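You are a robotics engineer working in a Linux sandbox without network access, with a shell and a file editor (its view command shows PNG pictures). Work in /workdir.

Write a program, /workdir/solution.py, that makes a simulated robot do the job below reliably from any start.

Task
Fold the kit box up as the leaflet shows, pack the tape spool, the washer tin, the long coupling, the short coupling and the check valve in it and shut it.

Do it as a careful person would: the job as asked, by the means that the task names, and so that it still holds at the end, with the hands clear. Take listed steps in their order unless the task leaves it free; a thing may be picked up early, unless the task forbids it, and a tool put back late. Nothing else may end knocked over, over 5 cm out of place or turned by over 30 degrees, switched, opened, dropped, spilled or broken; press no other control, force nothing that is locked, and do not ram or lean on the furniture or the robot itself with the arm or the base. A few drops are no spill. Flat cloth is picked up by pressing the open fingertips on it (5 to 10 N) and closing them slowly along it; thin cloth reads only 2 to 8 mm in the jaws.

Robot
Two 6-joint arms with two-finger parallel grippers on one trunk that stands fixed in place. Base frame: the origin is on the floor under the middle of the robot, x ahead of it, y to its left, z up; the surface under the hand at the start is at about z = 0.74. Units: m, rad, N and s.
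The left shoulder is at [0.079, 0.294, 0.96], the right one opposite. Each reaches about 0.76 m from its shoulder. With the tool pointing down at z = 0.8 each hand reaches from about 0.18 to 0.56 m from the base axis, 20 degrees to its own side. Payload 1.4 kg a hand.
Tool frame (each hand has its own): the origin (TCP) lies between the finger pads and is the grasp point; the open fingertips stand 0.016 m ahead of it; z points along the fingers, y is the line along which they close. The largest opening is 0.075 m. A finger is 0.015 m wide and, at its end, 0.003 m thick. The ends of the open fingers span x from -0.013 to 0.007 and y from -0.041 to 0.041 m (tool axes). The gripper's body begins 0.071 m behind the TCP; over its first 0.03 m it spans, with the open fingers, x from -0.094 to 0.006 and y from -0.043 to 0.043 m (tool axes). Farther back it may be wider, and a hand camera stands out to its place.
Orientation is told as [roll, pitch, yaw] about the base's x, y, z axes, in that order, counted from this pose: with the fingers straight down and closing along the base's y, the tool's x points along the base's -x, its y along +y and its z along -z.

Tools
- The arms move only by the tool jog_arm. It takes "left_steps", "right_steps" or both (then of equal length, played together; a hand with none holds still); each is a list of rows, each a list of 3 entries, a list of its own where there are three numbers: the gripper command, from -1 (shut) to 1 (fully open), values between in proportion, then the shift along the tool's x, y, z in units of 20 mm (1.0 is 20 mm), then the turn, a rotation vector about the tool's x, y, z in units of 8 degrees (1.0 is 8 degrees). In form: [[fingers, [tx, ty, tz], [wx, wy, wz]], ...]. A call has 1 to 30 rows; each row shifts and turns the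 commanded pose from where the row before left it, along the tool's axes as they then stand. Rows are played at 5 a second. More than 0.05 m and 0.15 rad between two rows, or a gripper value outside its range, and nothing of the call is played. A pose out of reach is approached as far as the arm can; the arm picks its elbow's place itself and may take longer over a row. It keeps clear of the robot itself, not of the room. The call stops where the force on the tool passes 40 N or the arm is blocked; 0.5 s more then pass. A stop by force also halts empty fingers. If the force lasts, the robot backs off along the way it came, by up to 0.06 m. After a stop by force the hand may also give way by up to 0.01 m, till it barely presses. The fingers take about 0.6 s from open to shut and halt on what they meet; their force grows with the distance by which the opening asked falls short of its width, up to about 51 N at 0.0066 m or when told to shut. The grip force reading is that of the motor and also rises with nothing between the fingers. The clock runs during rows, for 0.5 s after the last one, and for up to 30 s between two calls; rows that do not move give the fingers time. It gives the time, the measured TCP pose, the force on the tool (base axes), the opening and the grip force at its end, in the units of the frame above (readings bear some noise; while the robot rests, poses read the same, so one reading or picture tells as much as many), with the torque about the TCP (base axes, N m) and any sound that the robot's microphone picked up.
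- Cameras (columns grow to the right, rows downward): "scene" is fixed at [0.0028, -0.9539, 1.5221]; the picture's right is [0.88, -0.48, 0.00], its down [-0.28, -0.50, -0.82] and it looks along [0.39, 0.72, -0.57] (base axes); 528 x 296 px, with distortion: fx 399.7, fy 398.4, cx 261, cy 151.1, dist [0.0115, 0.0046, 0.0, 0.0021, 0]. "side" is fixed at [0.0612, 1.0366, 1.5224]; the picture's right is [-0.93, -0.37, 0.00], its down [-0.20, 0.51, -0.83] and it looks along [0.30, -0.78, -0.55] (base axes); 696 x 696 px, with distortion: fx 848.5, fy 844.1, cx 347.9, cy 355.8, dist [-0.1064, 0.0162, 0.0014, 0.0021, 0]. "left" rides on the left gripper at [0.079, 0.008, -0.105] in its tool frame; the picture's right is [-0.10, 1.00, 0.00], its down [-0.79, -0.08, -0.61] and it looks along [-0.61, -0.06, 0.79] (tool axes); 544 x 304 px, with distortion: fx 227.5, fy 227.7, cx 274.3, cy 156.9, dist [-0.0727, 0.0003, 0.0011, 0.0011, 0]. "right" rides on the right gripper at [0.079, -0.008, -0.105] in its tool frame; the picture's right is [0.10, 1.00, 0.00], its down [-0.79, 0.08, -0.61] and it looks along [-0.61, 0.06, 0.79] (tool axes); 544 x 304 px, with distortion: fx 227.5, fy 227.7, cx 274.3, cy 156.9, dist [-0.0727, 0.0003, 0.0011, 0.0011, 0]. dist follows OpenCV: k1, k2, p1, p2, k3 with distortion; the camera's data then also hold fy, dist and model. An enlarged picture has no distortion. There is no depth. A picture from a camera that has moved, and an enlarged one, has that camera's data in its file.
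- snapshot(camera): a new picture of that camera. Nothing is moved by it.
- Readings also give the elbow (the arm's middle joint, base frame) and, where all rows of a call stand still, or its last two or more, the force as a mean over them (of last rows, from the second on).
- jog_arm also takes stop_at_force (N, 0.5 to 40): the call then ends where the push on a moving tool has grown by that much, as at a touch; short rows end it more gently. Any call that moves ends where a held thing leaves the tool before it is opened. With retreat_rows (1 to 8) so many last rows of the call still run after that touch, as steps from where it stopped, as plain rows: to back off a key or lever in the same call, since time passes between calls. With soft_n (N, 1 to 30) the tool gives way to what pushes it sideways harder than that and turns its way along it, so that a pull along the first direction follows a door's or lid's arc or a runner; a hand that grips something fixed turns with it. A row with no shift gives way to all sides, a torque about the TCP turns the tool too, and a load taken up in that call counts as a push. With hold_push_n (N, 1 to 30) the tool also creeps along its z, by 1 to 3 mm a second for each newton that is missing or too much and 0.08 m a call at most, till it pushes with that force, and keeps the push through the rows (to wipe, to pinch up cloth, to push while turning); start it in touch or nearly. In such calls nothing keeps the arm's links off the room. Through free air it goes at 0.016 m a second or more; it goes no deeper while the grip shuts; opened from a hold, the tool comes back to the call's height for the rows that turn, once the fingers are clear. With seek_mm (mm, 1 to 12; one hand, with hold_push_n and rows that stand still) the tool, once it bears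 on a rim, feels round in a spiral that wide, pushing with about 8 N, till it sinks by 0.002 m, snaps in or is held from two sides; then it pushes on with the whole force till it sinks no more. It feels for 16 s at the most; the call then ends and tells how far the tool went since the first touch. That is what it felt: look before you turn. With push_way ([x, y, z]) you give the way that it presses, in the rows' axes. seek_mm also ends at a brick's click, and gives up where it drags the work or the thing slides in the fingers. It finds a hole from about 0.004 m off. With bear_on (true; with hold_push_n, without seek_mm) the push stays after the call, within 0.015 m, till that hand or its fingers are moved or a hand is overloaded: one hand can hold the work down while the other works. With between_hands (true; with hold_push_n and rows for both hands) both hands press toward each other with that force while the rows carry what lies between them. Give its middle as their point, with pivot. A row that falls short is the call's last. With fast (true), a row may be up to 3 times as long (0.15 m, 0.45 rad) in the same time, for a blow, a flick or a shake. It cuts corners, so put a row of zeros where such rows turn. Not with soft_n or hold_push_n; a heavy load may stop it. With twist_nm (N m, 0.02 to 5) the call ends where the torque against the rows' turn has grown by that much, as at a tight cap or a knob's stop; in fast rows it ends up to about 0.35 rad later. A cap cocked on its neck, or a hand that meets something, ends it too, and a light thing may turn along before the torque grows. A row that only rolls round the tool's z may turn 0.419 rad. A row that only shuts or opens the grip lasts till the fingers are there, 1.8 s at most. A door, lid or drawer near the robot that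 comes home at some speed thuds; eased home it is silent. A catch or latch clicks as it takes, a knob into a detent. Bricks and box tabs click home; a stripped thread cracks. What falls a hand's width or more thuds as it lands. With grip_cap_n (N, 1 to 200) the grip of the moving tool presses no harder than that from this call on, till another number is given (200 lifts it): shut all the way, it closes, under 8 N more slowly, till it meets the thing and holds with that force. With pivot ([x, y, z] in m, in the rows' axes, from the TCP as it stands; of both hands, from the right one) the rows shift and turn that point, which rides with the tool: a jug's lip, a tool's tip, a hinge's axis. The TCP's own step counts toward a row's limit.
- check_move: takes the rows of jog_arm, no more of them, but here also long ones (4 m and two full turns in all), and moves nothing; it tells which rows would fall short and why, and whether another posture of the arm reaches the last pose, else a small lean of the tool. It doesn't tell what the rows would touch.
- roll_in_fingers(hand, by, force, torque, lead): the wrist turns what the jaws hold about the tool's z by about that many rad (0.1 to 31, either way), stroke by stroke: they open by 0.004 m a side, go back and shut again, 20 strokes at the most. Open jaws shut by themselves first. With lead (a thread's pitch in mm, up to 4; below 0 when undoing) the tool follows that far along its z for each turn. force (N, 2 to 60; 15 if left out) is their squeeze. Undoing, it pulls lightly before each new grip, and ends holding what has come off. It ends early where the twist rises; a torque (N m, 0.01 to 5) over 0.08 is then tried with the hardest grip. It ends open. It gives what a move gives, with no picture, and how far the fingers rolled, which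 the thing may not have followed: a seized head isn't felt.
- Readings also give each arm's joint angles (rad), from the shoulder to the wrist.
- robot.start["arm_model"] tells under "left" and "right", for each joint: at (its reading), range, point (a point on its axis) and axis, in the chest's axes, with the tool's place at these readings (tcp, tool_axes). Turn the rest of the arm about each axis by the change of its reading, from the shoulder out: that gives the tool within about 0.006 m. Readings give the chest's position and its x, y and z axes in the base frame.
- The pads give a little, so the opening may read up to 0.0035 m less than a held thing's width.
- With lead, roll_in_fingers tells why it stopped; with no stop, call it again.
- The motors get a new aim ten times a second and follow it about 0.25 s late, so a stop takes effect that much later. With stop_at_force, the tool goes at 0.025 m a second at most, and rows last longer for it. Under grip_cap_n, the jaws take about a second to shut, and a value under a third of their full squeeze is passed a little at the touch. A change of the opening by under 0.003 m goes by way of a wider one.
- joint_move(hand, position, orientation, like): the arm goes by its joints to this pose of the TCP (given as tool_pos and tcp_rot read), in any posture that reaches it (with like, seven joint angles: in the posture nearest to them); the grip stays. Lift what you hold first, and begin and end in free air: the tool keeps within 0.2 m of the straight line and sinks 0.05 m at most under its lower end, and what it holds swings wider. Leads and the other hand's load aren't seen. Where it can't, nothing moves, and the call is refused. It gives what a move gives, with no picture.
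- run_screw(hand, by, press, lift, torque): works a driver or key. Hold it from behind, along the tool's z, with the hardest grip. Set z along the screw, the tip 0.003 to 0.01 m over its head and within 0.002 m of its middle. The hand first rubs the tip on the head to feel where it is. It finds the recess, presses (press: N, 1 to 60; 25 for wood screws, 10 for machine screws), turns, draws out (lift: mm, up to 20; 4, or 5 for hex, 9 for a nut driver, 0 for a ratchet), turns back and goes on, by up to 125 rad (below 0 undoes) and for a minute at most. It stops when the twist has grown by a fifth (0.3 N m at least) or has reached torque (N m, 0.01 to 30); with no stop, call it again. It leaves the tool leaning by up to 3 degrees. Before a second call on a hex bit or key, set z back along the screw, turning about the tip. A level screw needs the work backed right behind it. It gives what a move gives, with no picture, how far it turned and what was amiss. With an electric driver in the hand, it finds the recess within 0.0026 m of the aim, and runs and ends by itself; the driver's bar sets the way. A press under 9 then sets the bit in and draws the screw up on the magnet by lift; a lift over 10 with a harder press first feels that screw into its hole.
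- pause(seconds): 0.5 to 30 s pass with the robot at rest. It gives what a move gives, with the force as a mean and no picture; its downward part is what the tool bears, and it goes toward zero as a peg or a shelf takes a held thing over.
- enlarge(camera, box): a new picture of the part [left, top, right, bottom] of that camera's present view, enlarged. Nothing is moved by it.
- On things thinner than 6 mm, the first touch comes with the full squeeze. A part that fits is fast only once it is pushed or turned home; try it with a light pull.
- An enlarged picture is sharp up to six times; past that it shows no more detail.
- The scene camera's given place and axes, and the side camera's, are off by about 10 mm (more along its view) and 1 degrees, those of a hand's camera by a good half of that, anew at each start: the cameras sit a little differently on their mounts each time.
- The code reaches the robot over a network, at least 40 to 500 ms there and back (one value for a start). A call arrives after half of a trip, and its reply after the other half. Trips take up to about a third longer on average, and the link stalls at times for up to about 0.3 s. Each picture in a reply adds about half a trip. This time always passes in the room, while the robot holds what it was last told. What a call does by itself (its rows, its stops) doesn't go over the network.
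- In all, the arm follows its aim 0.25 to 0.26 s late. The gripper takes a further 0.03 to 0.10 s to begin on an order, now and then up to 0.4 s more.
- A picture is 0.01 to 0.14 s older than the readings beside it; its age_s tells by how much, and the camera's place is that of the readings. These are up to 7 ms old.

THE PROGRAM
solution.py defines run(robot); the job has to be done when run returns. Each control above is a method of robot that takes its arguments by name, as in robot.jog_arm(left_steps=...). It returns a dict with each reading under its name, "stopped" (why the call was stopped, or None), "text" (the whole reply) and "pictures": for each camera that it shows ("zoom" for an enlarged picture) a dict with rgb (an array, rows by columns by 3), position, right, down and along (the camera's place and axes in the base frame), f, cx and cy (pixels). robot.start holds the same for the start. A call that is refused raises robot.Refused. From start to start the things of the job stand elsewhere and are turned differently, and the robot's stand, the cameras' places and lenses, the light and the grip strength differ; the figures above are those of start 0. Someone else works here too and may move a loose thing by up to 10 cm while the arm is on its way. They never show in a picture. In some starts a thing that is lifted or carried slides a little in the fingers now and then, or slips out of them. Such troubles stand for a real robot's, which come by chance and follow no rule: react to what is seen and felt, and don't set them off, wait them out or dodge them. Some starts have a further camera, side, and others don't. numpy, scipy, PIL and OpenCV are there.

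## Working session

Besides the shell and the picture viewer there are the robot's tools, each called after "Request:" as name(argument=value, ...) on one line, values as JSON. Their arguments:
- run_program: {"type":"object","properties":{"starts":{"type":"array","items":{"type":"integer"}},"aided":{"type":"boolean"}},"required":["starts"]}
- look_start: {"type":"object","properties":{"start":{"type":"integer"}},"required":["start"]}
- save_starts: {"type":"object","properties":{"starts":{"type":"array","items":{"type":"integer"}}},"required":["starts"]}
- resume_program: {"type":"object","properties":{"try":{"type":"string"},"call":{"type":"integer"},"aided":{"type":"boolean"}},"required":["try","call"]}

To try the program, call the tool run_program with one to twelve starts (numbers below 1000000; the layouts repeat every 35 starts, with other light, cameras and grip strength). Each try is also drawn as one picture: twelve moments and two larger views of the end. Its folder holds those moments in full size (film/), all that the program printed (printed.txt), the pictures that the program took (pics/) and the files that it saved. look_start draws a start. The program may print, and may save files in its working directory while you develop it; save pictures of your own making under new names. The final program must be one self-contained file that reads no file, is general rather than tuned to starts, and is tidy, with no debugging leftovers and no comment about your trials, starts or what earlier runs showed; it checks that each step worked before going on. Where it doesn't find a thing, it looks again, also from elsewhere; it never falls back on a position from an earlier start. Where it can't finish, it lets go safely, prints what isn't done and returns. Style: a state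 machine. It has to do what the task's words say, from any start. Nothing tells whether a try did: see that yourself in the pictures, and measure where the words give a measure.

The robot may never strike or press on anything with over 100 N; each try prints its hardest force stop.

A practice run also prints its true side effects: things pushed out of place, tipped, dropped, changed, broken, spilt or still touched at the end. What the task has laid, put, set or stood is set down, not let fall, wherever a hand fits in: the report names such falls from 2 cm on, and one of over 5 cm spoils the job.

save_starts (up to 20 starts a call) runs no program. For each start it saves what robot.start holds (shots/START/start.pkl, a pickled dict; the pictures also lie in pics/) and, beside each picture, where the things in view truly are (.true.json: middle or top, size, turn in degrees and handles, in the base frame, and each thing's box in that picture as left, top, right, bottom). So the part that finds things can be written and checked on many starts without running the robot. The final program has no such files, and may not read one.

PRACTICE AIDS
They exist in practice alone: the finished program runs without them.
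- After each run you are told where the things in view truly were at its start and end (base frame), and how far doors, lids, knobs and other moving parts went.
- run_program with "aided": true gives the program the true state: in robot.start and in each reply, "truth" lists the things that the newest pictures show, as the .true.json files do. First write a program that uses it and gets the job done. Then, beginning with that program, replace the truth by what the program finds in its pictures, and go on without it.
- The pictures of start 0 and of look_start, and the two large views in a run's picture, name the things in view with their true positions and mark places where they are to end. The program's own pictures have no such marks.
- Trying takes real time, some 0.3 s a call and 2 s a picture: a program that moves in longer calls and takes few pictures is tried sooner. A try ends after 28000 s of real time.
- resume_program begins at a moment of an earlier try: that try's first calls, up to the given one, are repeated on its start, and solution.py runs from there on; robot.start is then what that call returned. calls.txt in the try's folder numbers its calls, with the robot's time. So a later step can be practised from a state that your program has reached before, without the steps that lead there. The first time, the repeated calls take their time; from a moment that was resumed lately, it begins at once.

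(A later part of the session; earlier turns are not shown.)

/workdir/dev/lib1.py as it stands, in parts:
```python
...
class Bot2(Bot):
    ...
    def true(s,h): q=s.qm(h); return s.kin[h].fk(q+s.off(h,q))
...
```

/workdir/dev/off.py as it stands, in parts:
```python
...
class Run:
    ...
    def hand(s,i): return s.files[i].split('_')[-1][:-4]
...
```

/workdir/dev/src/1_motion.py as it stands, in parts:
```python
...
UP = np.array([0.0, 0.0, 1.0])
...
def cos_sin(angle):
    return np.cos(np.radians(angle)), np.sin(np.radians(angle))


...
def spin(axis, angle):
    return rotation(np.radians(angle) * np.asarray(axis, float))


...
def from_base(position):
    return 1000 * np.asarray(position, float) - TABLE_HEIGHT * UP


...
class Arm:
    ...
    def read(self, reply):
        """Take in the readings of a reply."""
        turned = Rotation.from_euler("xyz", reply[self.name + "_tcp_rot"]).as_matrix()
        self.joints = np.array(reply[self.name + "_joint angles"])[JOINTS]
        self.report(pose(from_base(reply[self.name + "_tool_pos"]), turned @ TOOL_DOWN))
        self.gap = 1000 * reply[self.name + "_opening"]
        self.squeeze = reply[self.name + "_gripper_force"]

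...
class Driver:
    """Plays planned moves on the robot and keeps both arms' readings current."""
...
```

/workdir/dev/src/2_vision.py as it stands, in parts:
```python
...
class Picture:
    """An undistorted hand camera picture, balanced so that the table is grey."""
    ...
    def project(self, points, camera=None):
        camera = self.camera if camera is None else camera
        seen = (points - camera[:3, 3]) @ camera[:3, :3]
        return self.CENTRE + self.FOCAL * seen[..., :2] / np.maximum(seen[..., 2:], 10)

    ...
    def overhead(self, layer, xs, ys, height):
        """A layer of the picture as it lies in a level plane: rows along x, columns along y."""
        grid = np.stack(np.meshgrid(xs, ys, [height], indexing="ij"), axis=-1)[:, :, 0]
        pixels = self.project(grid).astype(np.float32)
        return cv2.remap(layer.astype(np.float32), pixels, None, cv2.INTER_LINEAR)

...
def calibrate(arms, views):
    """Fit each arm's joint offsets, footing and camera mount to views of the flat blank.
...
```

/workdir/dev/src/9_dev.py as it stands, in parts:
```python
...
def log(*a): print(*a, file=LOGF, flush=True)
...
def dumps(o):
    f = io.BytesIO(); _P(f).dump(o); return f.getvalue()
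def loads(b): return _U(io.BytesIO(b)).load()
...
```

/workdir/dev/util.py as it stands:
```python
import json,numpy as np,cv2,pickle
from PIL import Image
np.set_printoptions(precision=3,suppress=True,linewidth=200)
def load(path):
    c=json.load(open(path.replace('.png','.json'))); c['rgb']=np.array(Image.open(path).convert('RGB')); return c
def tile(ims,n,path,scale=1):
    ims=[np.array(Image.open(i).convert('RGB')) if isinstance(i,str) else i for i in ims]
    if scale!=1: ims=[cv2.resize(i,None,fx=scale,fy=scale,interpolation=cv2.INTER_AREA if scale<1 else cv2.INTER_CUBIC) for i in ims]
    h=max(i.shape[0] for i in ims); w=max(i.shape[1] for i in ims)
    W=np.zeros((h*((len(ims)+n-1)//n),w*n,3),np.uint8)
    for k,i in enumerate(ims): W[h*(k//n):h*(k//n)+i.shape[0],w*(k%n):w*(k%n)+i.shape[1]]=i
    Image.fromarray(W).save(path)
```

View /tmp/o.png

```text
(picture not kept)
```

```bash
cd /workdir; wc -l dev/src/*.py
python - <<'E'
import json,glob,numpy as np
for n in range(20):
    T={}
    for f in glob.glob(f'/workdir/shots/{n}/pics/*.true.json'):
        d=json.load(open(f)); d=d if isinstance(d,list) else d.get('things',d)
        for t in d: T[t['name']]=t
    k=T['kit box']
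    print(n,'box',(np.array(k['centre'][:2])*1000).round().astype(int),round(k['yaw']),*[(np.array(T[x]['centre'][:2])*1000).round().astype(int) for x in ('tape spool','washer tin','long coupling','short coupling','check valve')])
print(T['long coupling'],T['kit box inside'])
E
```

```text
  439 dev/src/1_motion.py
  334 dev/src/2_vision.py
   69 dev/src/3_job.py
   46 dev/src/9_dev.py
  888 total
0 box [442  -6] 0 [572 346] [383 366] [ 387 -314] [ 331 -245] [ 627 -122]
1 box [396 -75] -28 [364 333] [596 255] [ 532 -329] [ 288 -290] [ 238 -267]
2 box [494  20] -34 [355 328] [531 412] [ 340 -276] [ 668 -191] [ 645 -287]
3 box [ 441 -128] -35 [472 342] [676 317] [ 481 -395] [ 476 -534] [ 341 -371]
4 box [431  -2] 2 [655 384] [338 355] [ 537 -214] [ 514 -326] [ 436 -266]
5 box [422 -29] -6 [320 316] [704 182] [ 329 -274] [ 564 -265] [623 -28]
6 box [ 482 -125] -27 [341 121] [601 276] [ 324 -370] [ 686 -358] [ 349 -453]
7 box [480 -18] -177 [600 238] [388 226] [ 457 -527] [ 377 -417] [ 566 -394]
8 box [ 436 -120] 29 [371 245] [525 204] [ 373 -528] [ 234 -385] [ 559 -333]
9 box [373 -12] -19 [270 477] [489 433] [ 607 -366] [ 352 -280] [ 519 -119]
10 box [ 486 -128] 6 [432 244] [752 217] [ 338 -443] [ 314 -197] [ 407 -378]
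11 box [432 -79] 6 [337 315] [581 331] [ 584 -366] [ 447 -289] [ 349 -329]
12 box [459  33] 13 [543 418] [455 453] [ 276 -206] [ 357 -239] [ 298 -272]
13 box [ 398 -116] 0 [275 282] [341 249] [ 299 -309] [ 243 -447] [ 304 -366]
14 box [499  12] 171 [377 480] [460 284] [327 -90] [ 436 -371] [ 542 -364]
15 box [453  35] 158 [483 308] [647 302] [ 414 -367] [ 632 -109] [ 590 -285]
16 box [406  36] -28 [239 161] [325 388] [ 526 -232] [ 466 -242] [ 393 -262]
17 box [ 337 -185] 128 [359 258] [507 221] [ 418 -510] [ 568 -358] [ 257 -538]
18 box [ 471 -105] -6 [324 162] [337 282] [ 591 -427] [ 287 -113] [ 339 -253]
19 box [480 -35] -23 [557 432] [455 353] [ 368 -250] [ 574 -282] [ 396 -336]
{'name': 'long coupling', 'centre': [0.368, -0.25, 0.761], 'size': [0.03, 0.035, 0.043], 'yaw': 48.0, 'tilt': 0, 'foot_top_z': [0.74, 0.783], 'box': [-38, 130, -18, 152]} {'name': 'kit box inside', 'top': [0.481, -0.034, 0.743], 'size': [0.156, 0.116], 'yaw': -23.0}
```

```bash
cd /workdir; cat > dev/src/2b_parts.py <<'E'
# ---------------------------------------------------------------- the parts

WHITE, GREY, DARK, BLACK = [(level,) * 3 for level in (1.0, 0.44, 0.3, 0.08)]
BLUE, DEEP_BLUE, PALE_BLUE = (0.2, 0.35, 0.65), (0.1, 0.2, 0.42), (0.38, 0.5, 0.77)
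BRASS, DULL_BRASS = (0.7, 0.55, 0.24), (0.42, 0.31, 0.11)


class Part:
    """A round part to be packed, and where it was last seen.

    Its shape is a stack of (radius, bottom, top, colour of the side, colour of the end).
    """

    def __init__(self, name, shape, grip_height, slot):
        self.name, self.shape, self.slot = name, shape, slot
        self.radius, self.length = shape[0][0], shape[-1][2]
        self.upright_grip_height = grip_height
        self.place = None
        self.heading = None         # of its axis, if it lies on its side
        self.packed = False

    @property
    def height(self):
        return self.length if self.heading is None else 2 * self.radius

    @property
    def extent(self):
        return self.radius if self.heading is None else np.hypot(self.radius, self.length / 2)

    @property
    def grip_height(self):
        return self.upright_grip_height if self.heading is None else 3


def list_parts():
    def coupling(waist, length):
        return [(16.3, 0, waist, DULL_BRASS, BRASS), (10.5, waist, length, BRASS, BRASS),
                (7.5, length, length, BLACK, BLACK)]

    return [Part("tape spool", [(25.5, 0, 17, DEEP_BLUE, BLUE), (21.5, 17, 17, WHITE, WHITE),
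                                (11, 17, 17, DARK, DARK)], 4, (-42, 24)),
            Part("washer tin", [(21, 0, 20, GREY, WHITE)], 5, (40, 26)),
            Part("check valve", [(10.5, 0, 24, GREY, WHITE), (6.5, 24, 24, PALE_BLUE, PALE_BLUE)],
                 8, (-46, -32)),
            Part("short coupling", coupling(15, 29), 3, (45, -30)),
            Part("long coupling", coupling(17, 43), 24, (-2, -24))]


class Patch:
    """What a picture shows around a spot, square to the line of sight and at a fixed scale."""

    PITCH, SIZE = 1.25, 121
    TONES = np.array([[1 / 3, 1.2], [1 / 3, 0], [1 / 3, -1.2]], np.float32)  # brightness, warmth

    def __init__(self, picture, spot):
        self.eye, self.middle = picture.camera[:3, 3], np.r_[spot[:2], 15]
        self.distance = np.linalg.norm(self.middle - self.eye)
        ahead = (self.middle - self.eye) / self.distance
        across = np.cross(picture.camera[:3, 1], ahead)
        across /= np.linalg.norm(across)
        self.axes = np.array([across, np.cross(ahead, across), ahead])
        offsets = self.PITCH * (np.mgrid[:self.SIZE, :self.SIZE].T - self.SIZE // 2)
        pixels = picture.project(self.middle + offsets @ self.axes[:2]).astype(np.float32)
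        self.valid = cv2.remap(picture.valid.astype(np.float32), pixels, None, cv2.INTER_NEAREST)
        rgb = cv2.remap(picture.rgb, pixels, None, cv2.INTER_LINEAR).clip(0, 255)
        self.in_view = self.valid[45:-45, 45:-45].mean() > 0.8
        if self.in_view:
            rgb[self.valid == 0] = np.median(rgb[self.valid > 0], axis=0)
            self.ground = cv2.medianBlur(rgb.astype(np.uint8), 81) @ self.TONES
            self.excess = (rgb @ self.TONES - self.ground) * self.valid[..., None]

    def render(self, part, heading):
        """Tones and cover of the part as it would look in the middle of the patch."""
        turned = np.eye(3) if heading is None else spin(UP, heading) @ spin((0, 1, 0), 90)
        faces_us = turned[:, 2] @ self.axes[2] < 0
        circle = np.c_[np.transpose(cos_sin(np.arange(0, 360, 15))), np.zeros(24)]
        canvas = np.zeros((195, 195, 4), np.float32)
        for radius, bottom, top, side, end in part.shape[::1 if faces_us else -1]:
            rims = [radius * circle + UP * (z - part.length / 2) for z in (bottom, top)]
            for points, colour in ((np.vstack(rims), side), (rims[int(faces_us)], end)):
                seen = points @ turned.T @ self.axes.T
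                pixels = 97 + 3 * seen[:, :2] / self.PITCH / (1 + seen[:, 2:] / self.distance)
                cv2.fillConvexPoly(canvas, cv2.convexHull(np.int32(pixels.round())), (*colour, 1))
        canvas = cv2.GaussianBlur(cv2.resize(canvas, (65, 65), interpolation=cv2.INTER_AREA), (0, 0),
                                  0.8 * self.distance / Picture.FOCAL / self.PITCH)
        return canvas[..., :3] @ self.TONES, canvas[..., 3].copy()

    def match(self, part, heading, reach):
        """The share of the local contrast that the part explains, and its best place."""
        def total(image, kernel):
            return cv2.matchTemplate(image, kernel, cv2.TM_CCORR)

        tones, cover = self.render(part, heading)
        ground = self.ground * self.valid[..., None]
        around = cv2.dilate((cover > 0.3).astype(np.float32), np.ones((11, 11), np.uint8))
        overlap = total(self.excess, tones) + total(ground, tones * cover[..., None])
        power = total(self.valid, (tones ** 2).sum(axis=2)) + 1
        level = np.median(self.ground[..., 0])
        gain = np.clip(overlap / power, min(1.2 * level, 230), 4 * level)
        explained = (2 * gain * overlap - gain ** 2 * power - total((ground ** 2).sum(axis=2), cover ** 2)
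                     - 2 * total((ground * self.excess).sum(axis=2), cover))
        share = explained / total((self.excess ** 2).sum(axis=2) + np.float32(0.07 * level) ** 2, around)
        shifts = self.PITCH * (np.mgrid[:len(share), :len(share)].T - len(share) // 2)
        share[np.linalg.norm(shifts, axis=2) > reach] = -1
        weights = np.maximum(share - share.max() + 0.05, 0)[..., None]
        sight = self.middle + (shifts * weights).sum(axis=(0, 1)) / weights.sum() @ self.axes[:2] - self.eye
        height = part.length / 2 if heading is None else part.radius
        return share.max(), (self.eye + sight * (height - self.eye[2]) / sight[2])[:2]


def odd_spots(picture):
    """Places on the table where something small stands out from its surroundings."""
    cell = 3
    xs, ys = np.arange(140, 900, cell), np.arange(-720, 720, cell)
    valid = picture.overhead(picture.valid, xs, ys, 15) > 0.99
    rgb = picture.overhead(picture.rgb, xs, ys, 15).clip(0, 255)
    rgb[~valid] = np.median(picture.rgb[picture.valid], axis=0)
    ground = cv2.medianBlur(rgb.astype(np.uint8), 35).astype(np.float32)
    contrast = np.linalg.norm((rgb - ground) @ Patch.TONES, axis=2) / (ground[..., 1] + 20)
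    contrast = cv2.GaussianBlur(np.minimum(contrast, 0.6), (0, 0), 3.5)
    peaks = (contrast == cv2.dilate(contrast, np.ones((9, 9), np.uint8))) & (contrast > 0.07)
    return [np.array([xs[row], ys[column]]) for row, column in np.argwhere(peaks)]


def find_parts(pictures, parts, headings=(None,)):
    """Sightings {part: (place, heading)} that hold up in all pictures that show the place."""
    def near(first, second, distance):
        return np.linalg.norm(first - second) < distance

    guesses = []
    for picture in pictures:
        for patch in (Patch(picture, spot) for spot in odd_spots(picture)):
            if patch.in_view and patch.distance < 650:
                guesses += [(*patch.match(part, heading, 30), part, heading)
                            for part in parts for heading in headings]
    checked = []
    for score, place, part, heading in sorted(guesses, key=lambda guess: -guess[0]):
        if score > 0.4 and not any(part is old[2] and near(place, old[1], 15) for old in checked):
            patches = [patch for patch in (Patch(picture, place) for picture in pictures) if patch.in_view]
            if patches:
                scores, places = map(np.array, zip(*(patch.match(part, heading, 8) for patch in patches)))
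                weights = np.array([patch.distance ** -3 for patch in patches])
                checked.append((np.average(scores.clip(0), weights=weights),
                                np.average(places, 0, weights * scores.clip(0.01)), part, heading))
    found = {}
    for score, place, part, heading in sorted(checked, key=lambda guess: -guess[0]):
        log('  cand', part.name, round(score, 2), place.round(), heading)
        if score > 0.45 and part not in found and not any(near(place, old, 22) for old, _ in found.values()):
            found[part] = place, heading
    return found


def find_table_edge(pictures):
    """The x of the table's near edge: the line along y at which the pictures change most."""
    xs, ys = np.arange(170, 350, 2), np.arange(-450, 450, 4)
    strength, seen = np.zeros(len(xs) - 4), np.zeros(len(xs) - 4)
    for picture in pictures:
        bare = picture.overhead(picture.valid & (picture.cardness < 0), xs, ys, 0) > 0.99
        bare = cv2.erode(bare.astype(np.uint8), np.ones((9, 5), np.uint8))[2:-2]
        tones = np.log(picture.overhead(picture.rgb, xs, ys, 0) + 10) @ [[0, -2], [1, 4], [0, -2]]
        change = np.clip(tones[4:] - tones[:-4], -0.15, 0.15) * bare[..., None]
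        strength += np.linalg.norm(change.sum(axis=1), axis=1)
        seen += bare.sum(axis=1)
    return xs[2 + np.argmax(strength / (seen + 150))]


E
cat > /tmp/v5.py <<'E'
import sys; sys.path.insert(0,'/workdir/dev')
import off
from off import *
import time
off.log=print
OUT=loads(open('/tmp/cal2.pkl','rb').read()); ims=[]
for n in OUT:
    R=Run(f'061_start{n}'); I=[i for i,c in OUT[n][1]]; L=[i for i in I if R.hand(i)=='left'][-4:]+[i for i in I if R.hand(i)=='right'][-4:]
    allp=[R.picture(i,c) for i,c in OUT[n][1]]; pics=[p for p,i in zip(allp,I) if i in L]; t0=time.time()
    F=find_parts(pics,list_parts()); e=find_table_edge(allp)
    print(n,round(time.time()-t0,1),'edge',e,find_table_edge(pics),[(p.name[:5],(v[0]-from_base(R.pics[L[-1]]['truth'][p.name]['centre'])[:2]).round(1).tolist()) for p,v in F.items()])
    for p in (pics[0],pics[4]):
        o=p.overhead(p.rgb,np.arange(150,400,1.),np.arange(-600,600,2.),0).clip(0,255).astype(np.uint8); o[e-150,::8]=(255,0,0); ims.append(o)
tile(ims,3,'/tmp/o.png')
E
python /tmp/v5.py
```

```text
  cand washer tin 0.87 [341. 249.] None
  cand tape spool 0.8 [274. 282.] None
  cand long coupling 0.69 [ 298. -308.] None
  cand short coupling 0.68 [ 242. -445.] None
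  cand short coupling 0.67 [ 300. -307.] None
  cand long coupling 0.61 [ 242. -442.] None
  cand check valve 0.6 [ 303. -365.] None
  cand washer tin 0.56 [569. 175.] None
  cand washer tin 0.5 [567. 163.] None
  cand short coupling 0.48 [655.  53.] None
  cand check valve 0.44 [ 727. -688.] None
  cand washer tin 0.44 [572.  81.] None
  cand check valve 0.43 [ 673. -689.] None
  cand washer tin 0.43 [568.  91.] None
  cand washer tin 0.43 [585. -54.] None
  cand washer tin 0.41 [246.  73.] None
  cand washer tin 0.41 [578.  37.] None
  cand check valve 0.41 [524.  32.] None
  cand washer tin 0.4 [589. -84.] None
  cand check valve 0.4 [ 521. -689.] None
  cand check valve 0.4 [557. -75.] None
  cand check valve 0.4 [ 629. -689.] None
  cand check valve 0.4 [ 562. -688.] None
  cand check valve 0.39 [ 204. -700.] None
  cand check valve 0.38 [534.  48.] None
  cand check valve 0.38 [ 557. -105.] None
  cand check valve 0.38 [555. -60.] None
  cand washer tin 0.38 [ 607. -200.] None
  cand check valve 0.37 [542.  71.] None
  cand check valve 0.36 [ 405. -688.] None
  cand check valve 0.36 [542.  90.] None
  cand washer tin 0.35 [544.  43.] None
  cand check valve 0.34 [554. -42.] None
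  cand short coupling 0.34 [695. -88.] None
  cand check valve 0.33 [251.  96.] None
  cand short coupling 0.33 [667.  -2.] None
  cand check valve 0.31 [521. 731.] None
  cand short coupling 0.3 [ 698. -117.] None
  cand short coupling 0.29 [ 685. -119.] None
  cand long coupling 0.28 [653.  -3.] None
  cand short coupling 0.26 [671. -83.] None
  cand short coupling 0.25 [653. -18.] None
  cand long coupling 0.25 [ 670. -128.] None
  cand long coupling 0.22 [638.  64.] None
  cand check valve 0.22 [261.  29.] None
  cand check valve 0.21 [ 932. -162.] None
  cand washer tin 0.19 [444. 746.] None
  cand short coupling 0.18 [654. 140.] None
  cand check valve 0.16 [346. 258.] None
  cand washer tin 0.15 [518. 749.] None
  cand long coupling 0.15 [ 667. -184.] None
  cand long coupling 0.15 [646. -23.] None
  cand short coupling 0.14 [ 688. -200.] None
  cand short coupling 0.14 [ 699. -211.] None
  cand long coupling 0.14 [ 683. -153.] None
  cand short coupling 0.13 [ 707. -150.] None
  cand long coupling 0.11 [641. 151.] None
  cand short coupling 0.1 [655. 163.] None
  cand check valve 0.06 [651. -12.] None
  cand washer tin 0.0 [423. 226.] None
  cand check valve 0.0 [411. 218.] None
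  cand washer tin 0.0 [ 393. -331.] None
  cand check valve 0.0 [ 395. -321.] None
  cand washer tin 0.0 [256.  38.] None
  cand check valve 0.0 [641. -91.] None
  cand check valve 0.0 [758.  58.] None
  cand check valve 0.0 [ 554. -208.] None
  cand tape spool 0.0 [242.  33.] None
  cand tape spool 0.0 [423. 236.] None
  cand washer tin 0.0 [ 566. -205.] None
13 10.6 edge 190 326 [('washe', [-0.4, 0.3]), ('tape ', [-1.0, 0.2]), ('long ', [-0.9, 1.5]), ('short', [-1.0, 2.2]), ('check', [-0.8, 0.9])]
  cand washer tin 0.89 [387. 225.] None
  cand tape spool 0.82 [600. 237.] None
  cand long coupling 0.79 [ 452. -523.] None
  cand short coupling 0.64 [ 454. -525.] None
  cand check valve 0.46 [ 532. -731.] None
  cand check valve 0.45 [ 595. -730.] None
  cand short coupling 0.45 [ 868. -124.] None
  cand check valve 0.45 [ 433. -730.] None
  cand check valve 0.45 [ 468. -730.] None
  cand check valve 0.45 [ 497. -730.] None
  cand check valve 0.45 [ 371. -731.] None
  cand check valve 0.43 [ 322. -732.] None
  cand washer tin 0.41 [739.  -5.] None
  cand check valve 0.41 [ 562. -393.] None
  cand washer tin 0.38 [ 503. -742.] None
  cand washer tin 0.37 [ 475. -742.] None
  cand washer tin 0.37 [ 534. -742.] None
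  cand check valve 0.35 [554. 718.] None
  cand short coupling 0.35 [ 907. -313.] None
  cand long coupling 0.34 [ 872. -315.] None
  cand washer tin 0.33 [ 443. -742.] None
  cand washer tin 0.33 [595. 235.] None
  cand short coupling 0.3 [868. -33.] None
  cand washer tin 0.28 [ 754. -104.] None
  cand long coupling 0.27 [ 852. -132.] None
  cand long coupling 0.26 [844. -34.] None
  cand long coupling 0.25 [ 865. -325.] None
  cand check valve 0.23 [ 866. -115.] None
  cand short coupling 0.2 [ 893. -328.] None
  cand tape spool 0.17 [ 430. -748.] None
  cand washer tin 0.13 [436. 736.] None
  cand short coupling 0.11 [ 867. -158.] None
  cand long coupling 0.1 [ 854. -164.] None
  cand washer tin 0.0 [812. 324.] None
  cand washer tin 0.0 [ 320. -107.] None
  cand check valve 0.0 [788. 309.] None
  cand check valve 0.0 [789. 343.] None
  cand washer tin 0.0 [803. 335.] None
  cand check valve 0.0 [423. 194.] None
  cand check valve 0.0 [641.   1.] None
  cand washer tin 0.0 [433. 201.] None
7 7.7 edge 292 290 [('washe', [-0.6, -1.1]), ('tape ', [0.2, -1.2]), ('long ', [-4.8, 3.5]), ('check', [-34.3, -336.7]), ('short', [491.2, 292.6])]
  cand washer tin 0.9 [751. 214.] None
  cand tape spool 0.76 [431. 243.] None
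  cand short coupling 0.6 [ 314. -197.] None
  cand check valve 0.54 [ 407. -379.] None
  cand short coupling 0.45 [ 813. -124.] None
  cand check valve 0.44 [ 539. -737.] None
  cand check valve 0.43 [ 700. -736.] None
  cand check valve 0.42 [ 390. -739.] None
  cand short coupling 0.41 [ 813. -141.] None
  cand check valve 0.41 [ 444. -739.] None
  cand check valve 0.39 [544. 712.] None
  cand long coupling 0.39 [ 312. -201.] None
  cand long coupling 0.37 [ 337. -444.] None
  cand short coupling 0.3 [ 812. -150.] None
  cand long coupling 0.29 [ 819. -205.] None
  cand long coupling 0.28 [ 801. -151.] None
  cand short coupling 0.28 [ 339. -446.] None
  cand short coupling 0.28 [ 849. -220.] None
  cand short coupling 0.25 [809. -31.] None
  cand short coupling 0.24 [ 854. -195.] None
  cand washer tin 0.23 [543. 731.] None
  cand long coupling 0.22 [785. -34.] None
  cand long coupling 0.21 [772. -90.] None
  cand short coupling 0.21 [789. -98.] None
  cand long coupling 0.19 [ 828. -191.] None
  cand short coupling 0.18 [ 819. -304.] None
  cand long coupling 0.18 [793. -75.] None
  cand long coupling 0.17 [ 818. -327.] None
  cand long coupling 0.17 [ 806. -302.] None
  cand short coupling 0.16 [ 821. -327.] None
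  cand check valve 0.14 [554. 768.] None
  cand check valve 0.14 [ 808. -114.] None
  cand short coupling 0.13 [811. -81.] None
  cand check valve 0.02 [603.  27.] None
  cand washer tin 0.0 [442. 736.] None
  cand washer tin 0.0 [ 403. -394.] None
  cand washer tin 0.0 [893. 367.] None
  cand check valve 0.0 [639. -12.] None
  cand check valve 0.0 [856. 356.] None
  cand check valve 0.0 [425. 720.] None
  cand washer tin 0.0 [648.  -3.] None
  cand check valve 0.0 [459. 194.] None
  cand check valve 0.0 [601. 118.] None
10 7.7 edge 292 290 [('washe', [-0.9, -2.9]), ('tape ', [-1.3, -1.4]), ('short', [-0.1, -0.1]), ('check', [-0.2, -0.7])]
  cand washer tin 0.89 [529. 410.] None
  cand short coupling 0.78 [ 666. -191.] None
  cand tape spool 0.7 [355. 328.] None
  cand check valve 0.57 [ 643. -286.] None
  cand washer tin 0.5 [754. 186.] None
  cand check valve 0.46 [735. 195.] None
  cand check valve 0.44 [ 789. -637.] None
  cand check valve 0.42 [ 720. -637.] None
  cand long coupling 0.42 [ 662. -191.] None
  cand check valve 0.41 [ 651. -639.] None
  cand washer tin 0.41 [745. 110.] None
  cand check valve 0.41 [547. 737.] None
  cand check valve 0.41 [ 533. -639.] None
  cand washer tin 0.39 [763. 229.] None
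  cand washer tin 0.39 [756. 138.] None
  cand check valve 0.39 [ 474. -639.] None
  cand check valve 0.37 [ 412. -642.] None
  cand short coupling 0.36 [888. 163.] None
  cand short coupling 0.35 [882. 174.] None
  cand long coupling 0.35 [ 337. -274.] None
  cand washer tin 0.34 [775. 246.] None
  cand short coupling 0.33 [852.  99.] None
  cand long coupling 0.32 [865. 169.] None
  cand check valve 0.31 [743. 233.] None
  cand check valve 0.28 [725. 101.] None
  cand long coupling 0.27 [866. 181.] None
  cand washer tin 0.26 [738.  97.] None
  cand short coupling 0.25 [ 337. -273.] None
  cand short coupling 0.24 [850.  65.] None
  cand long coupling 0.24 [836.  91.] None
  cand long coupling 0.21 [835.  65.] None
  cand washer tin 0.2 [442. 222.] None
  cand long coupling 0.19 [775. -41.] None
  cand short coupling 0.18 [779. -40.] None
  cand check valve 0.09 [ 672. -366.] None
  cand check valve 0.05 [696.  51.] None
  cand check valve 0.05 [741. 273.] None
  cand washer tin 0.0 [723.  42.] None
  cand check valve 0.0 [ 566. -170.] None
  cand washer tin 0.0 [646. -74.] None
  cand washer tin 0.0 [ 567. -185.] None
  cand check valve 0.0 [636. -66.] None
  cand check valve 0.0 [792.  51.] None
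  cand check valve 0.0 [ 282. -118.] None
2 9.0 edge 290 290 [('washe', [-1.9, -2.3]), ('short', [-1.6, -0.1]), ('tape ', [-0.1, -0.1]), ('check', [-1.6, 1.1])]
  cand washer tin 0.88 [486. 432.] None
  cand tape spool 0.87 [268. 477.] None
  cand short coupling 0.76 [ 350. -278.] None
  cand long coupling 0.74 [ 604. -365.] None
  cand long coupling 0.6 [ 347. -280.] None
  cand short coupling 0.58 [ 604. -365.] None
  cand check valve 0.44 [ 558. -638.] None
  cand check valve 0.44 [ 741. -636.] None
  cand check valve 0.44 [ 657. -637.] None
  cand check valve 0.42 [ 609. -637.] None
  cand check valve 0.42 [ 639. -638.] None
  cand check valve 0.41 [ 503. -638.] None
  cand check valve 0.41 [ 429. -638.] None
  cand short coupling 0.4 [708.  43.] None
  cand check valve 0.4 [ 466. -638.] None
  cand check valve 0.39 [294. 181.] None
  cand short coupling 0.39 [684. -30.] None
  cand short coupling 0.38 [ 692. -104.] None
  cand washer tin 0.38 [625. 150.] None
  cand short coupling 0.38 [ 694. -129.] None
  cand washer tin 0.38 [609.  22.] None
  cand check valve 0.36 [ 849. -542.] None
  cand washer tin 0.36 [617.  73.] None
  cand short coupling 0.36 [691.  47.] None
  cand washer tin 0.35 [ 163. -696.] None
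  cand check valve 0.34 [ 515. -118.] None
  cand short coupling 0.33 [691.  -7.] None
  cand check valve 0.31 [ 306. -643.] None
  cand long coupling 0.29 [680.  -9.] None
  cand check valve 0.29 [520. 726.] None
  cand check valve 0.28 [928. 114.] None
  cand long coupling 0.26 [ 672. -139.] None
  cand long coupling 0.26 [ 663. -140.] None
  cand short coupling 0.25 [ 632. -165.] None
  cand long coupling 0.24 [ 631. -150.] None
  cand washer tin 0.23 [ 584. -217.] None
  cand short coupling 0.23 [ 674. -139.] None
  cand long coupling 0.23 [676. -33.] None
  cand short coupling 0.22 [ 679. -135.] None
  cand washer tin 0.2 [513. 743.] None
  cand long coupling 0.2 [699. 124.] None
  cand short coupling 0.18 [711. 127.] None
  cand long coupling 0.17 [701. 152.] None
  cand short coupling 0.16 [716. 164.] None
  cand long coupling 0.16 [672. -86.] None
  cand check valve 0.14 [538.  86.] None
  cand short coupling 0.12 [ 849. -397.] None
  cand long coupling 0.12 [ 666. -219.] None
  cand short coupling 0.11 [ 691. -242.] None
  cand long coupling 0.11 [ 653. -194.] None
  cand long coupling 0.11 [702. 114.] None
  cand short coupling 0.11 [ 668. -208.] None
  cand washer tin 0.05 [554.  84.] None
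  cand long coupling 0.03 [ 835. -398.] None
  cand check valve 0.0 [519. -59.] None
  cand washer tin 0.0 [379. 307.] None
  cand check valve 0.0 [ 697. -742.] None
  cand check valve 0.0 [380. 304.] None
  cand washer tin 0.0 [568. 222.] None
  cand washer tin 0.0 [ 426. -200.] None
  cand washer tin 0.0 [ 703. -733.] None
  cand check valve 0.0 [551. 225.] None
  cand check valve 0.0 [ 430. -214.] None
  cand short coupling 0.0 [ 687. -720.] None
9 10.1 edge 192 326 [('washe', [-2.6, -0.7]), ('tape ', [-1.9, 0.3]), ('short', [-1.5, 2.0]), ('long ', [-3.1, 0.7])]
  cand washer tin 0.87 [504. 219.] None
  cand tape spool 0.84 [357. 257.] None
  cand long coupling 0.82 [ 417. -511.] None
  cand short coupling 0.72 [ 566. -359.] None
  cand short coupling 0.67 [ 422. -517.] None
  cand check valve 0.53 [ 255. -539.] None
  cand washer tin 0.5 [608. -75.] None
  cand long coupling 0.46 [ 562. -358.] None
  cand washer tin 0.44 [ 632. -218.] None
  cand washer tin 0.43 [ 649. -294.] None
  cand short coupling 0.42 [ 713. -203.] None
  cand washer tin 0.42 [ 624. -163.] None
  cand check valve 0.41 [804. 345.] None
  cand check valve 0.39 [819. 496.] None
  cand long coupling 0.37 [ 746. -404.] None
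  cand washer tin 0.37 [ 657. -336.] None
  cand short coupling 0.35 [ 759. -409.] None
  cand short coupling 0.35 [ 744. -281.] None
  cand check valve 0.33 [499. 698.] None
  cand short coupling 0.31 [ 715. -224.] None
  cand short coupling 0.29 [ 718. -119.] None
  cand washer tin 0.28 [814. 350.] None
  cand long coupling 0.25 [ 701. -120.] None
  cand short coupling 0.24 [ 744. -306.] None
  cand long coupling 0.24 [ 720. -288.] None
  cand check valve 0.24 [803. 376.] None
  cand short coupling 0.23 [ 715. -153.] None
  cand washer tin 0.22 [740. -14.] None
  cand short coupling 0.22 [ 700. -114.] None
  cand long coupling 0.22 [ 697. -145.] None
  cand long coupling 0.2 [ 706. -227.] None
  cand long coupling 0.2 [ 688. -117.] None
  cand check valve 0.18 [503. 757.] None
  cand short coupling 0.16 [ 707. -282.] None
  cand washer tin 0.11 [819. 373.] None
  cand check valve 0.07 [ 825. -112.] None
  cand check valve 0.01 [863. -92.] None
  cand washer tin 0.0 [515. -70.] None
  cand check valve 0.0 [ 402. -342.] None
  cand washer tin 0.0 [ 400. -357.] None
  cand washer tin 0.0 [411. 722.] None
  cand check valve 0.0 [507. -79.] None
  cand check valve 0.0 [396. 705.] None
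  cand check valve 0.0 [ 633. -696.] None
  cand check valve 0.0 [263. -47.] None
17 7.7 edge 248 248 [('washe', [-2.7, -1.5]), ('tape ', [-1.6, -0.9]), ('long ', [-1.3, -1.1]), ('short', [-1.6, -1.3]), ('check', [-1.8, -0.7])]
```

View /tmp/o.png

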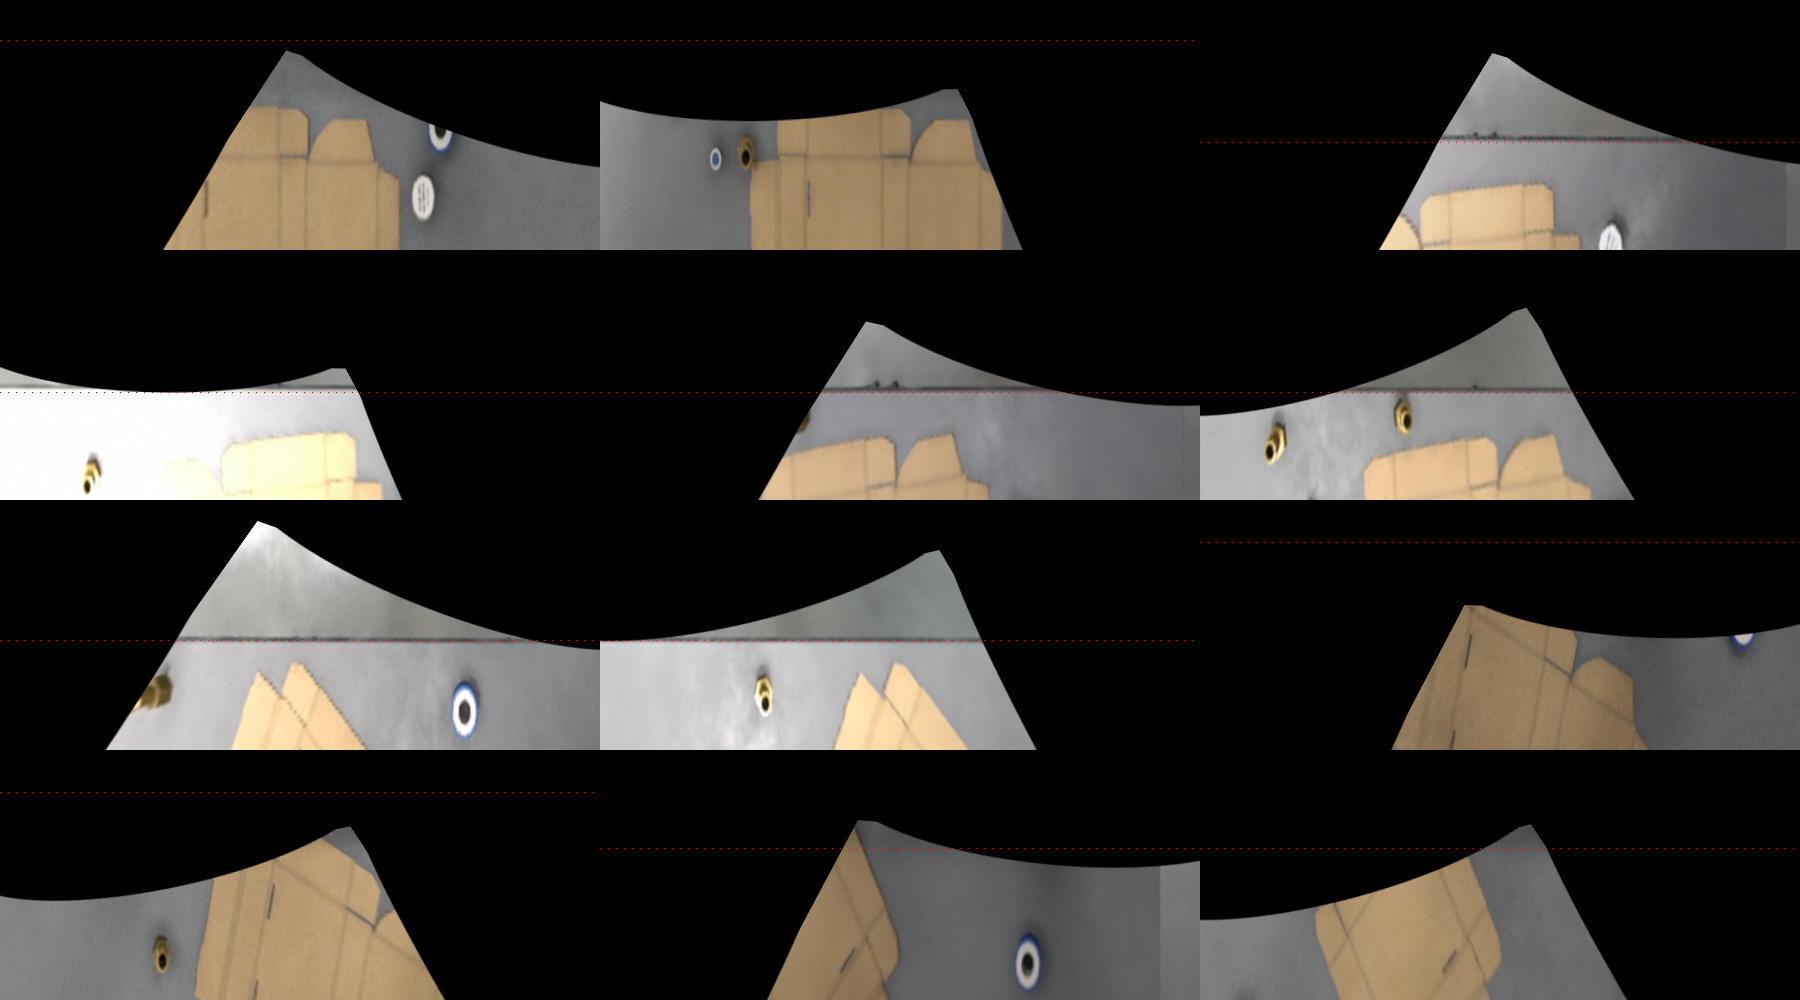

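```bash
cd /workdir; python - <<'E'
p='dev/src/2b_parts.py'; s=open(p).read()
s=s.replace('''class Patch:
''','''def tones(rgb):
    """Brightness and warmth, on a scale that the strength of the light only shifts."""
    return np.log(np.float32(rgb) + 15) @ np.float32([[0.35, 1], [0.35, 0], [0, -1]])


class Patch:
''').replace('''    TONES = np.array([[1 / 3, 1.2], [1 / 3, 0], [1 / 3, -1.2]], np.float32)  # brightness, warmth
''','')
s=s.replace('''            self.ground = cv2.medianBlur(rgb.astype(np.uint8), 81) @ self.TONES
            self.excess = (rgb @ self.TONES - self.ground) * self.valid[..., None]
''','''            ground = cv2.medianBlur(rgb.astype(np.uint8), 81)
            self.level = np.median(ground[30:-30, 30:-30, 1])
            self.ground = tones(ground) * self.valid[..., None]
            self.excess = tones(rgb) * self.valid[..., None] - self.ground
''')
s=s.replace("def render(self, part, heading):","def render(self, part, heading, white):")
s=s.replace("canvas = np.zeros((195, 195, 4), np.float32)","canvas = np.zeros((219, 219, 3), np.float32)").replace("pixels = 97 +","pixels = 109 +").replace("(65, 65)","(73, 73)")
s=s.replace("(*colour, 1))","\n                                   (*tones(np.minimum(white * np.array(colour), 255)).tolist(), 1))")
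s=s.replace("return canvas[..., :3] @ self.TONES, canvas[..., 3].copy()","return canvas[..., :2].copy(), canvas[..., 2].copy()")
a=s.index("        tones, cover = self.render"); b=s.index("        shifts = ")
s=s[:a]+'''        def explained(white):
            looks, cover = self.render(part, heading, white)
            around = cv2.dilate((cover > 0.3).astype(np.float32),
                                cv2.getStructuringElement(cv2.MORPH_ELLIPSE, (23, 23)))
            gain = (2 * total(self.excess, looks) + 2 * total(self.ground, looks * cover[..., None])
                    - 2 * total((self.ground * self.excess).sum(axis=2), cover)
                    - total((self.ground ** 2).sum(axis=2), cover ** 2)
                    - total(self.valid, (looks ** 2).sum(axis=2)))
            return gain / total((self.excess ** 2).sum(axis=2) + 0.001, around)

        share = np.maximum(explained(1.35 * self.level), explained(2 * self.level))
'''+s[b:]
s=s.replace('''    ground = cv2.medianBlur(rgb.astype(np.uint8), 35).astype(np.float32)
    contrast = np.linalg.norm((rgb - ground) @ Patch.TONES, axis=2) / (ground[..., 1] + 20)
''','''    contrast = np.linalg.norm(tones(rgb) - tones(cv2.medianBlur(rgb.astype(np.uint8), 35)), axis=2)
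''').replace("np.arange(140, 900, cell), np.arange(-720, 720, cell)","np.arange(150, 830, cell), np.arange(-660, 660, cell)").replace("(contrast > 0.07)","(contrast > 0.06)")
open(p,'w').write(s)
s=open('/tmp/v5.py').read()
s=s.replace("off.log=print","C=[]; off.log=lambda *a:C.append(a)")
s=s[:s.index("    print(n,")]+'''    print(n,round(time.time()-t0,1),end=' ')
    for p in list_parts():
        t=from_base(R.pics[L[-1]]['truth'][p.name]['centre'])[:2]; c=[x for x in C if x[1]==p.name]
        print('|',p.name[:5],[x[2] for x in c if np.linalg.norm(x[3]-t)<12][:1],[(x[2],*x[3].astype(int)) for x in c if np.linalg.norm(x[3]-t)>=12][:1],end=' ')
    print(); C.clear()
'''
open('/tmp/v5.py','w').write(s)
E
python /tmp/v5.py
```

```text
13 18.5 | tape  [0.58] [] | washe [0.74] [(0.45, 569, 175)] | check [0.47] [(0.27, 556, -59)] | short [0.49] [(0.51, 300, -307)] | long  [0.5] [] 
7 11.8 | tape  [0.64] [] | washe [0.77] [(0.38, 740, -5)] | check [0.37] [(0.14, 342, -162)] | short [] [(0.41, 461, -533)] | long  [0.46] [] 
10 11.7 | tape  [0.4] [] | washe [0.84] [(0.23, 812, 52)] | check [0.24] [(0.04, 603, 27)] | short [] [(0.0, 822, -62)] | long  [] [(0.0, 807, -60)] 
2 17.6 | tape  [] [] | washe [0.83] [(0.44, 752, 188)] | check [0.34] [(0.17, 744, 240)] | short [] [(0.0, 337, -287)] | long  [0.14] [] 
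9 15.8 | tape  [0.66] [] | washe [0.83] [(0.04, 556, 81)] | check [0.32] [(0.29, 299, 171)] | short [0.53] [(0.42, 609, -367)] | long  [0.57] [] 
17 11.2 | tape  [0.59] [] | washe [0.76] [(0.41, 609, -74)] | check [] [(0.31, 816, 499)] | short [0.45] [(0.58, 422, -517)] | long  [0.67] [] 
```

```bash
cd /workdir; cat > /tmp/v6.py <<'E'
import sys; sys.path.insert(0,'/workdir/dev')
import off
from off import *
OUT=loads(open('/tmp/cal2.pkl','rb').read()); D={p.name:[] for p in list_parts()}
for n in OUT:
    R=Run(f'061_start{n}')
    for i,c in OUT[n][1]:
        pic=R.picture(i,c)
        for p in list_parts():
            t=from_base(R.pics[OUT[n][1][-1][0]]['truth'][p.name]['centre'])[:2]; q=Patch(pic,t)
            if q.in_view and q.distance<480:
                s,pl=q.match(p,None,12); sight=np.r_[pl,p.length/2]-q.eye; q=Patch(pic,q.eye+sight*(15-q.eye[2])/sight[2])
                if q.in_view: D[p.name].append((n,i,s,q))
open('/tmp/patches.pkl','wb').write(dumps(D)); ims=[]
def show(t): 
    l=t[...,0]/.7; r=l+t[...,1]*.12; return cv2.resize(np.clip(np.exp(np.dstack([r,2*l-r,r-t[...,1]]))-15,0,255).astype(np.uint8),None,fx=1.5,fy=1.5)
for p in list_parts():
    L=sorted(D[p.name],key=lambda e:e[2]); print(p.name,len(L),np.percentile([e[2] for e in L],[0,10,25,50,75,100]).round(2))
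    S=[L[int(k)] for k in np.linspace(0,len(L)-1,14)]
    ims+=[show((e[3].excess+e[3].ground)[24:-24,24:-24]) for e in S]
    for e in S: lo,co=e[3].render(p,None,min(230,2*e[3].level)); ims.append(show(lo+(1-co[...,None])*e[3].ground[24:-24,24:-24]))
tile(ims,14,'/tmp/o.png')
E
python /tmp/v6.py
```

```text
tape spool 28 [-0.22  0.33  0.61  0.73  0.77  0.87]
washer tin 32 [0.59 0.69 0.73 0.79 0.84 0.9 ]
check valve 44 [0.08 0.12 0.17 0.31 0.5  0.71]
short coupling 32 [-0.78  0.15  0.41  0.45  0.53  0.64]
long coupling 24 [-0.14  0.19  0.48  0.55  0.61  0.67]
```

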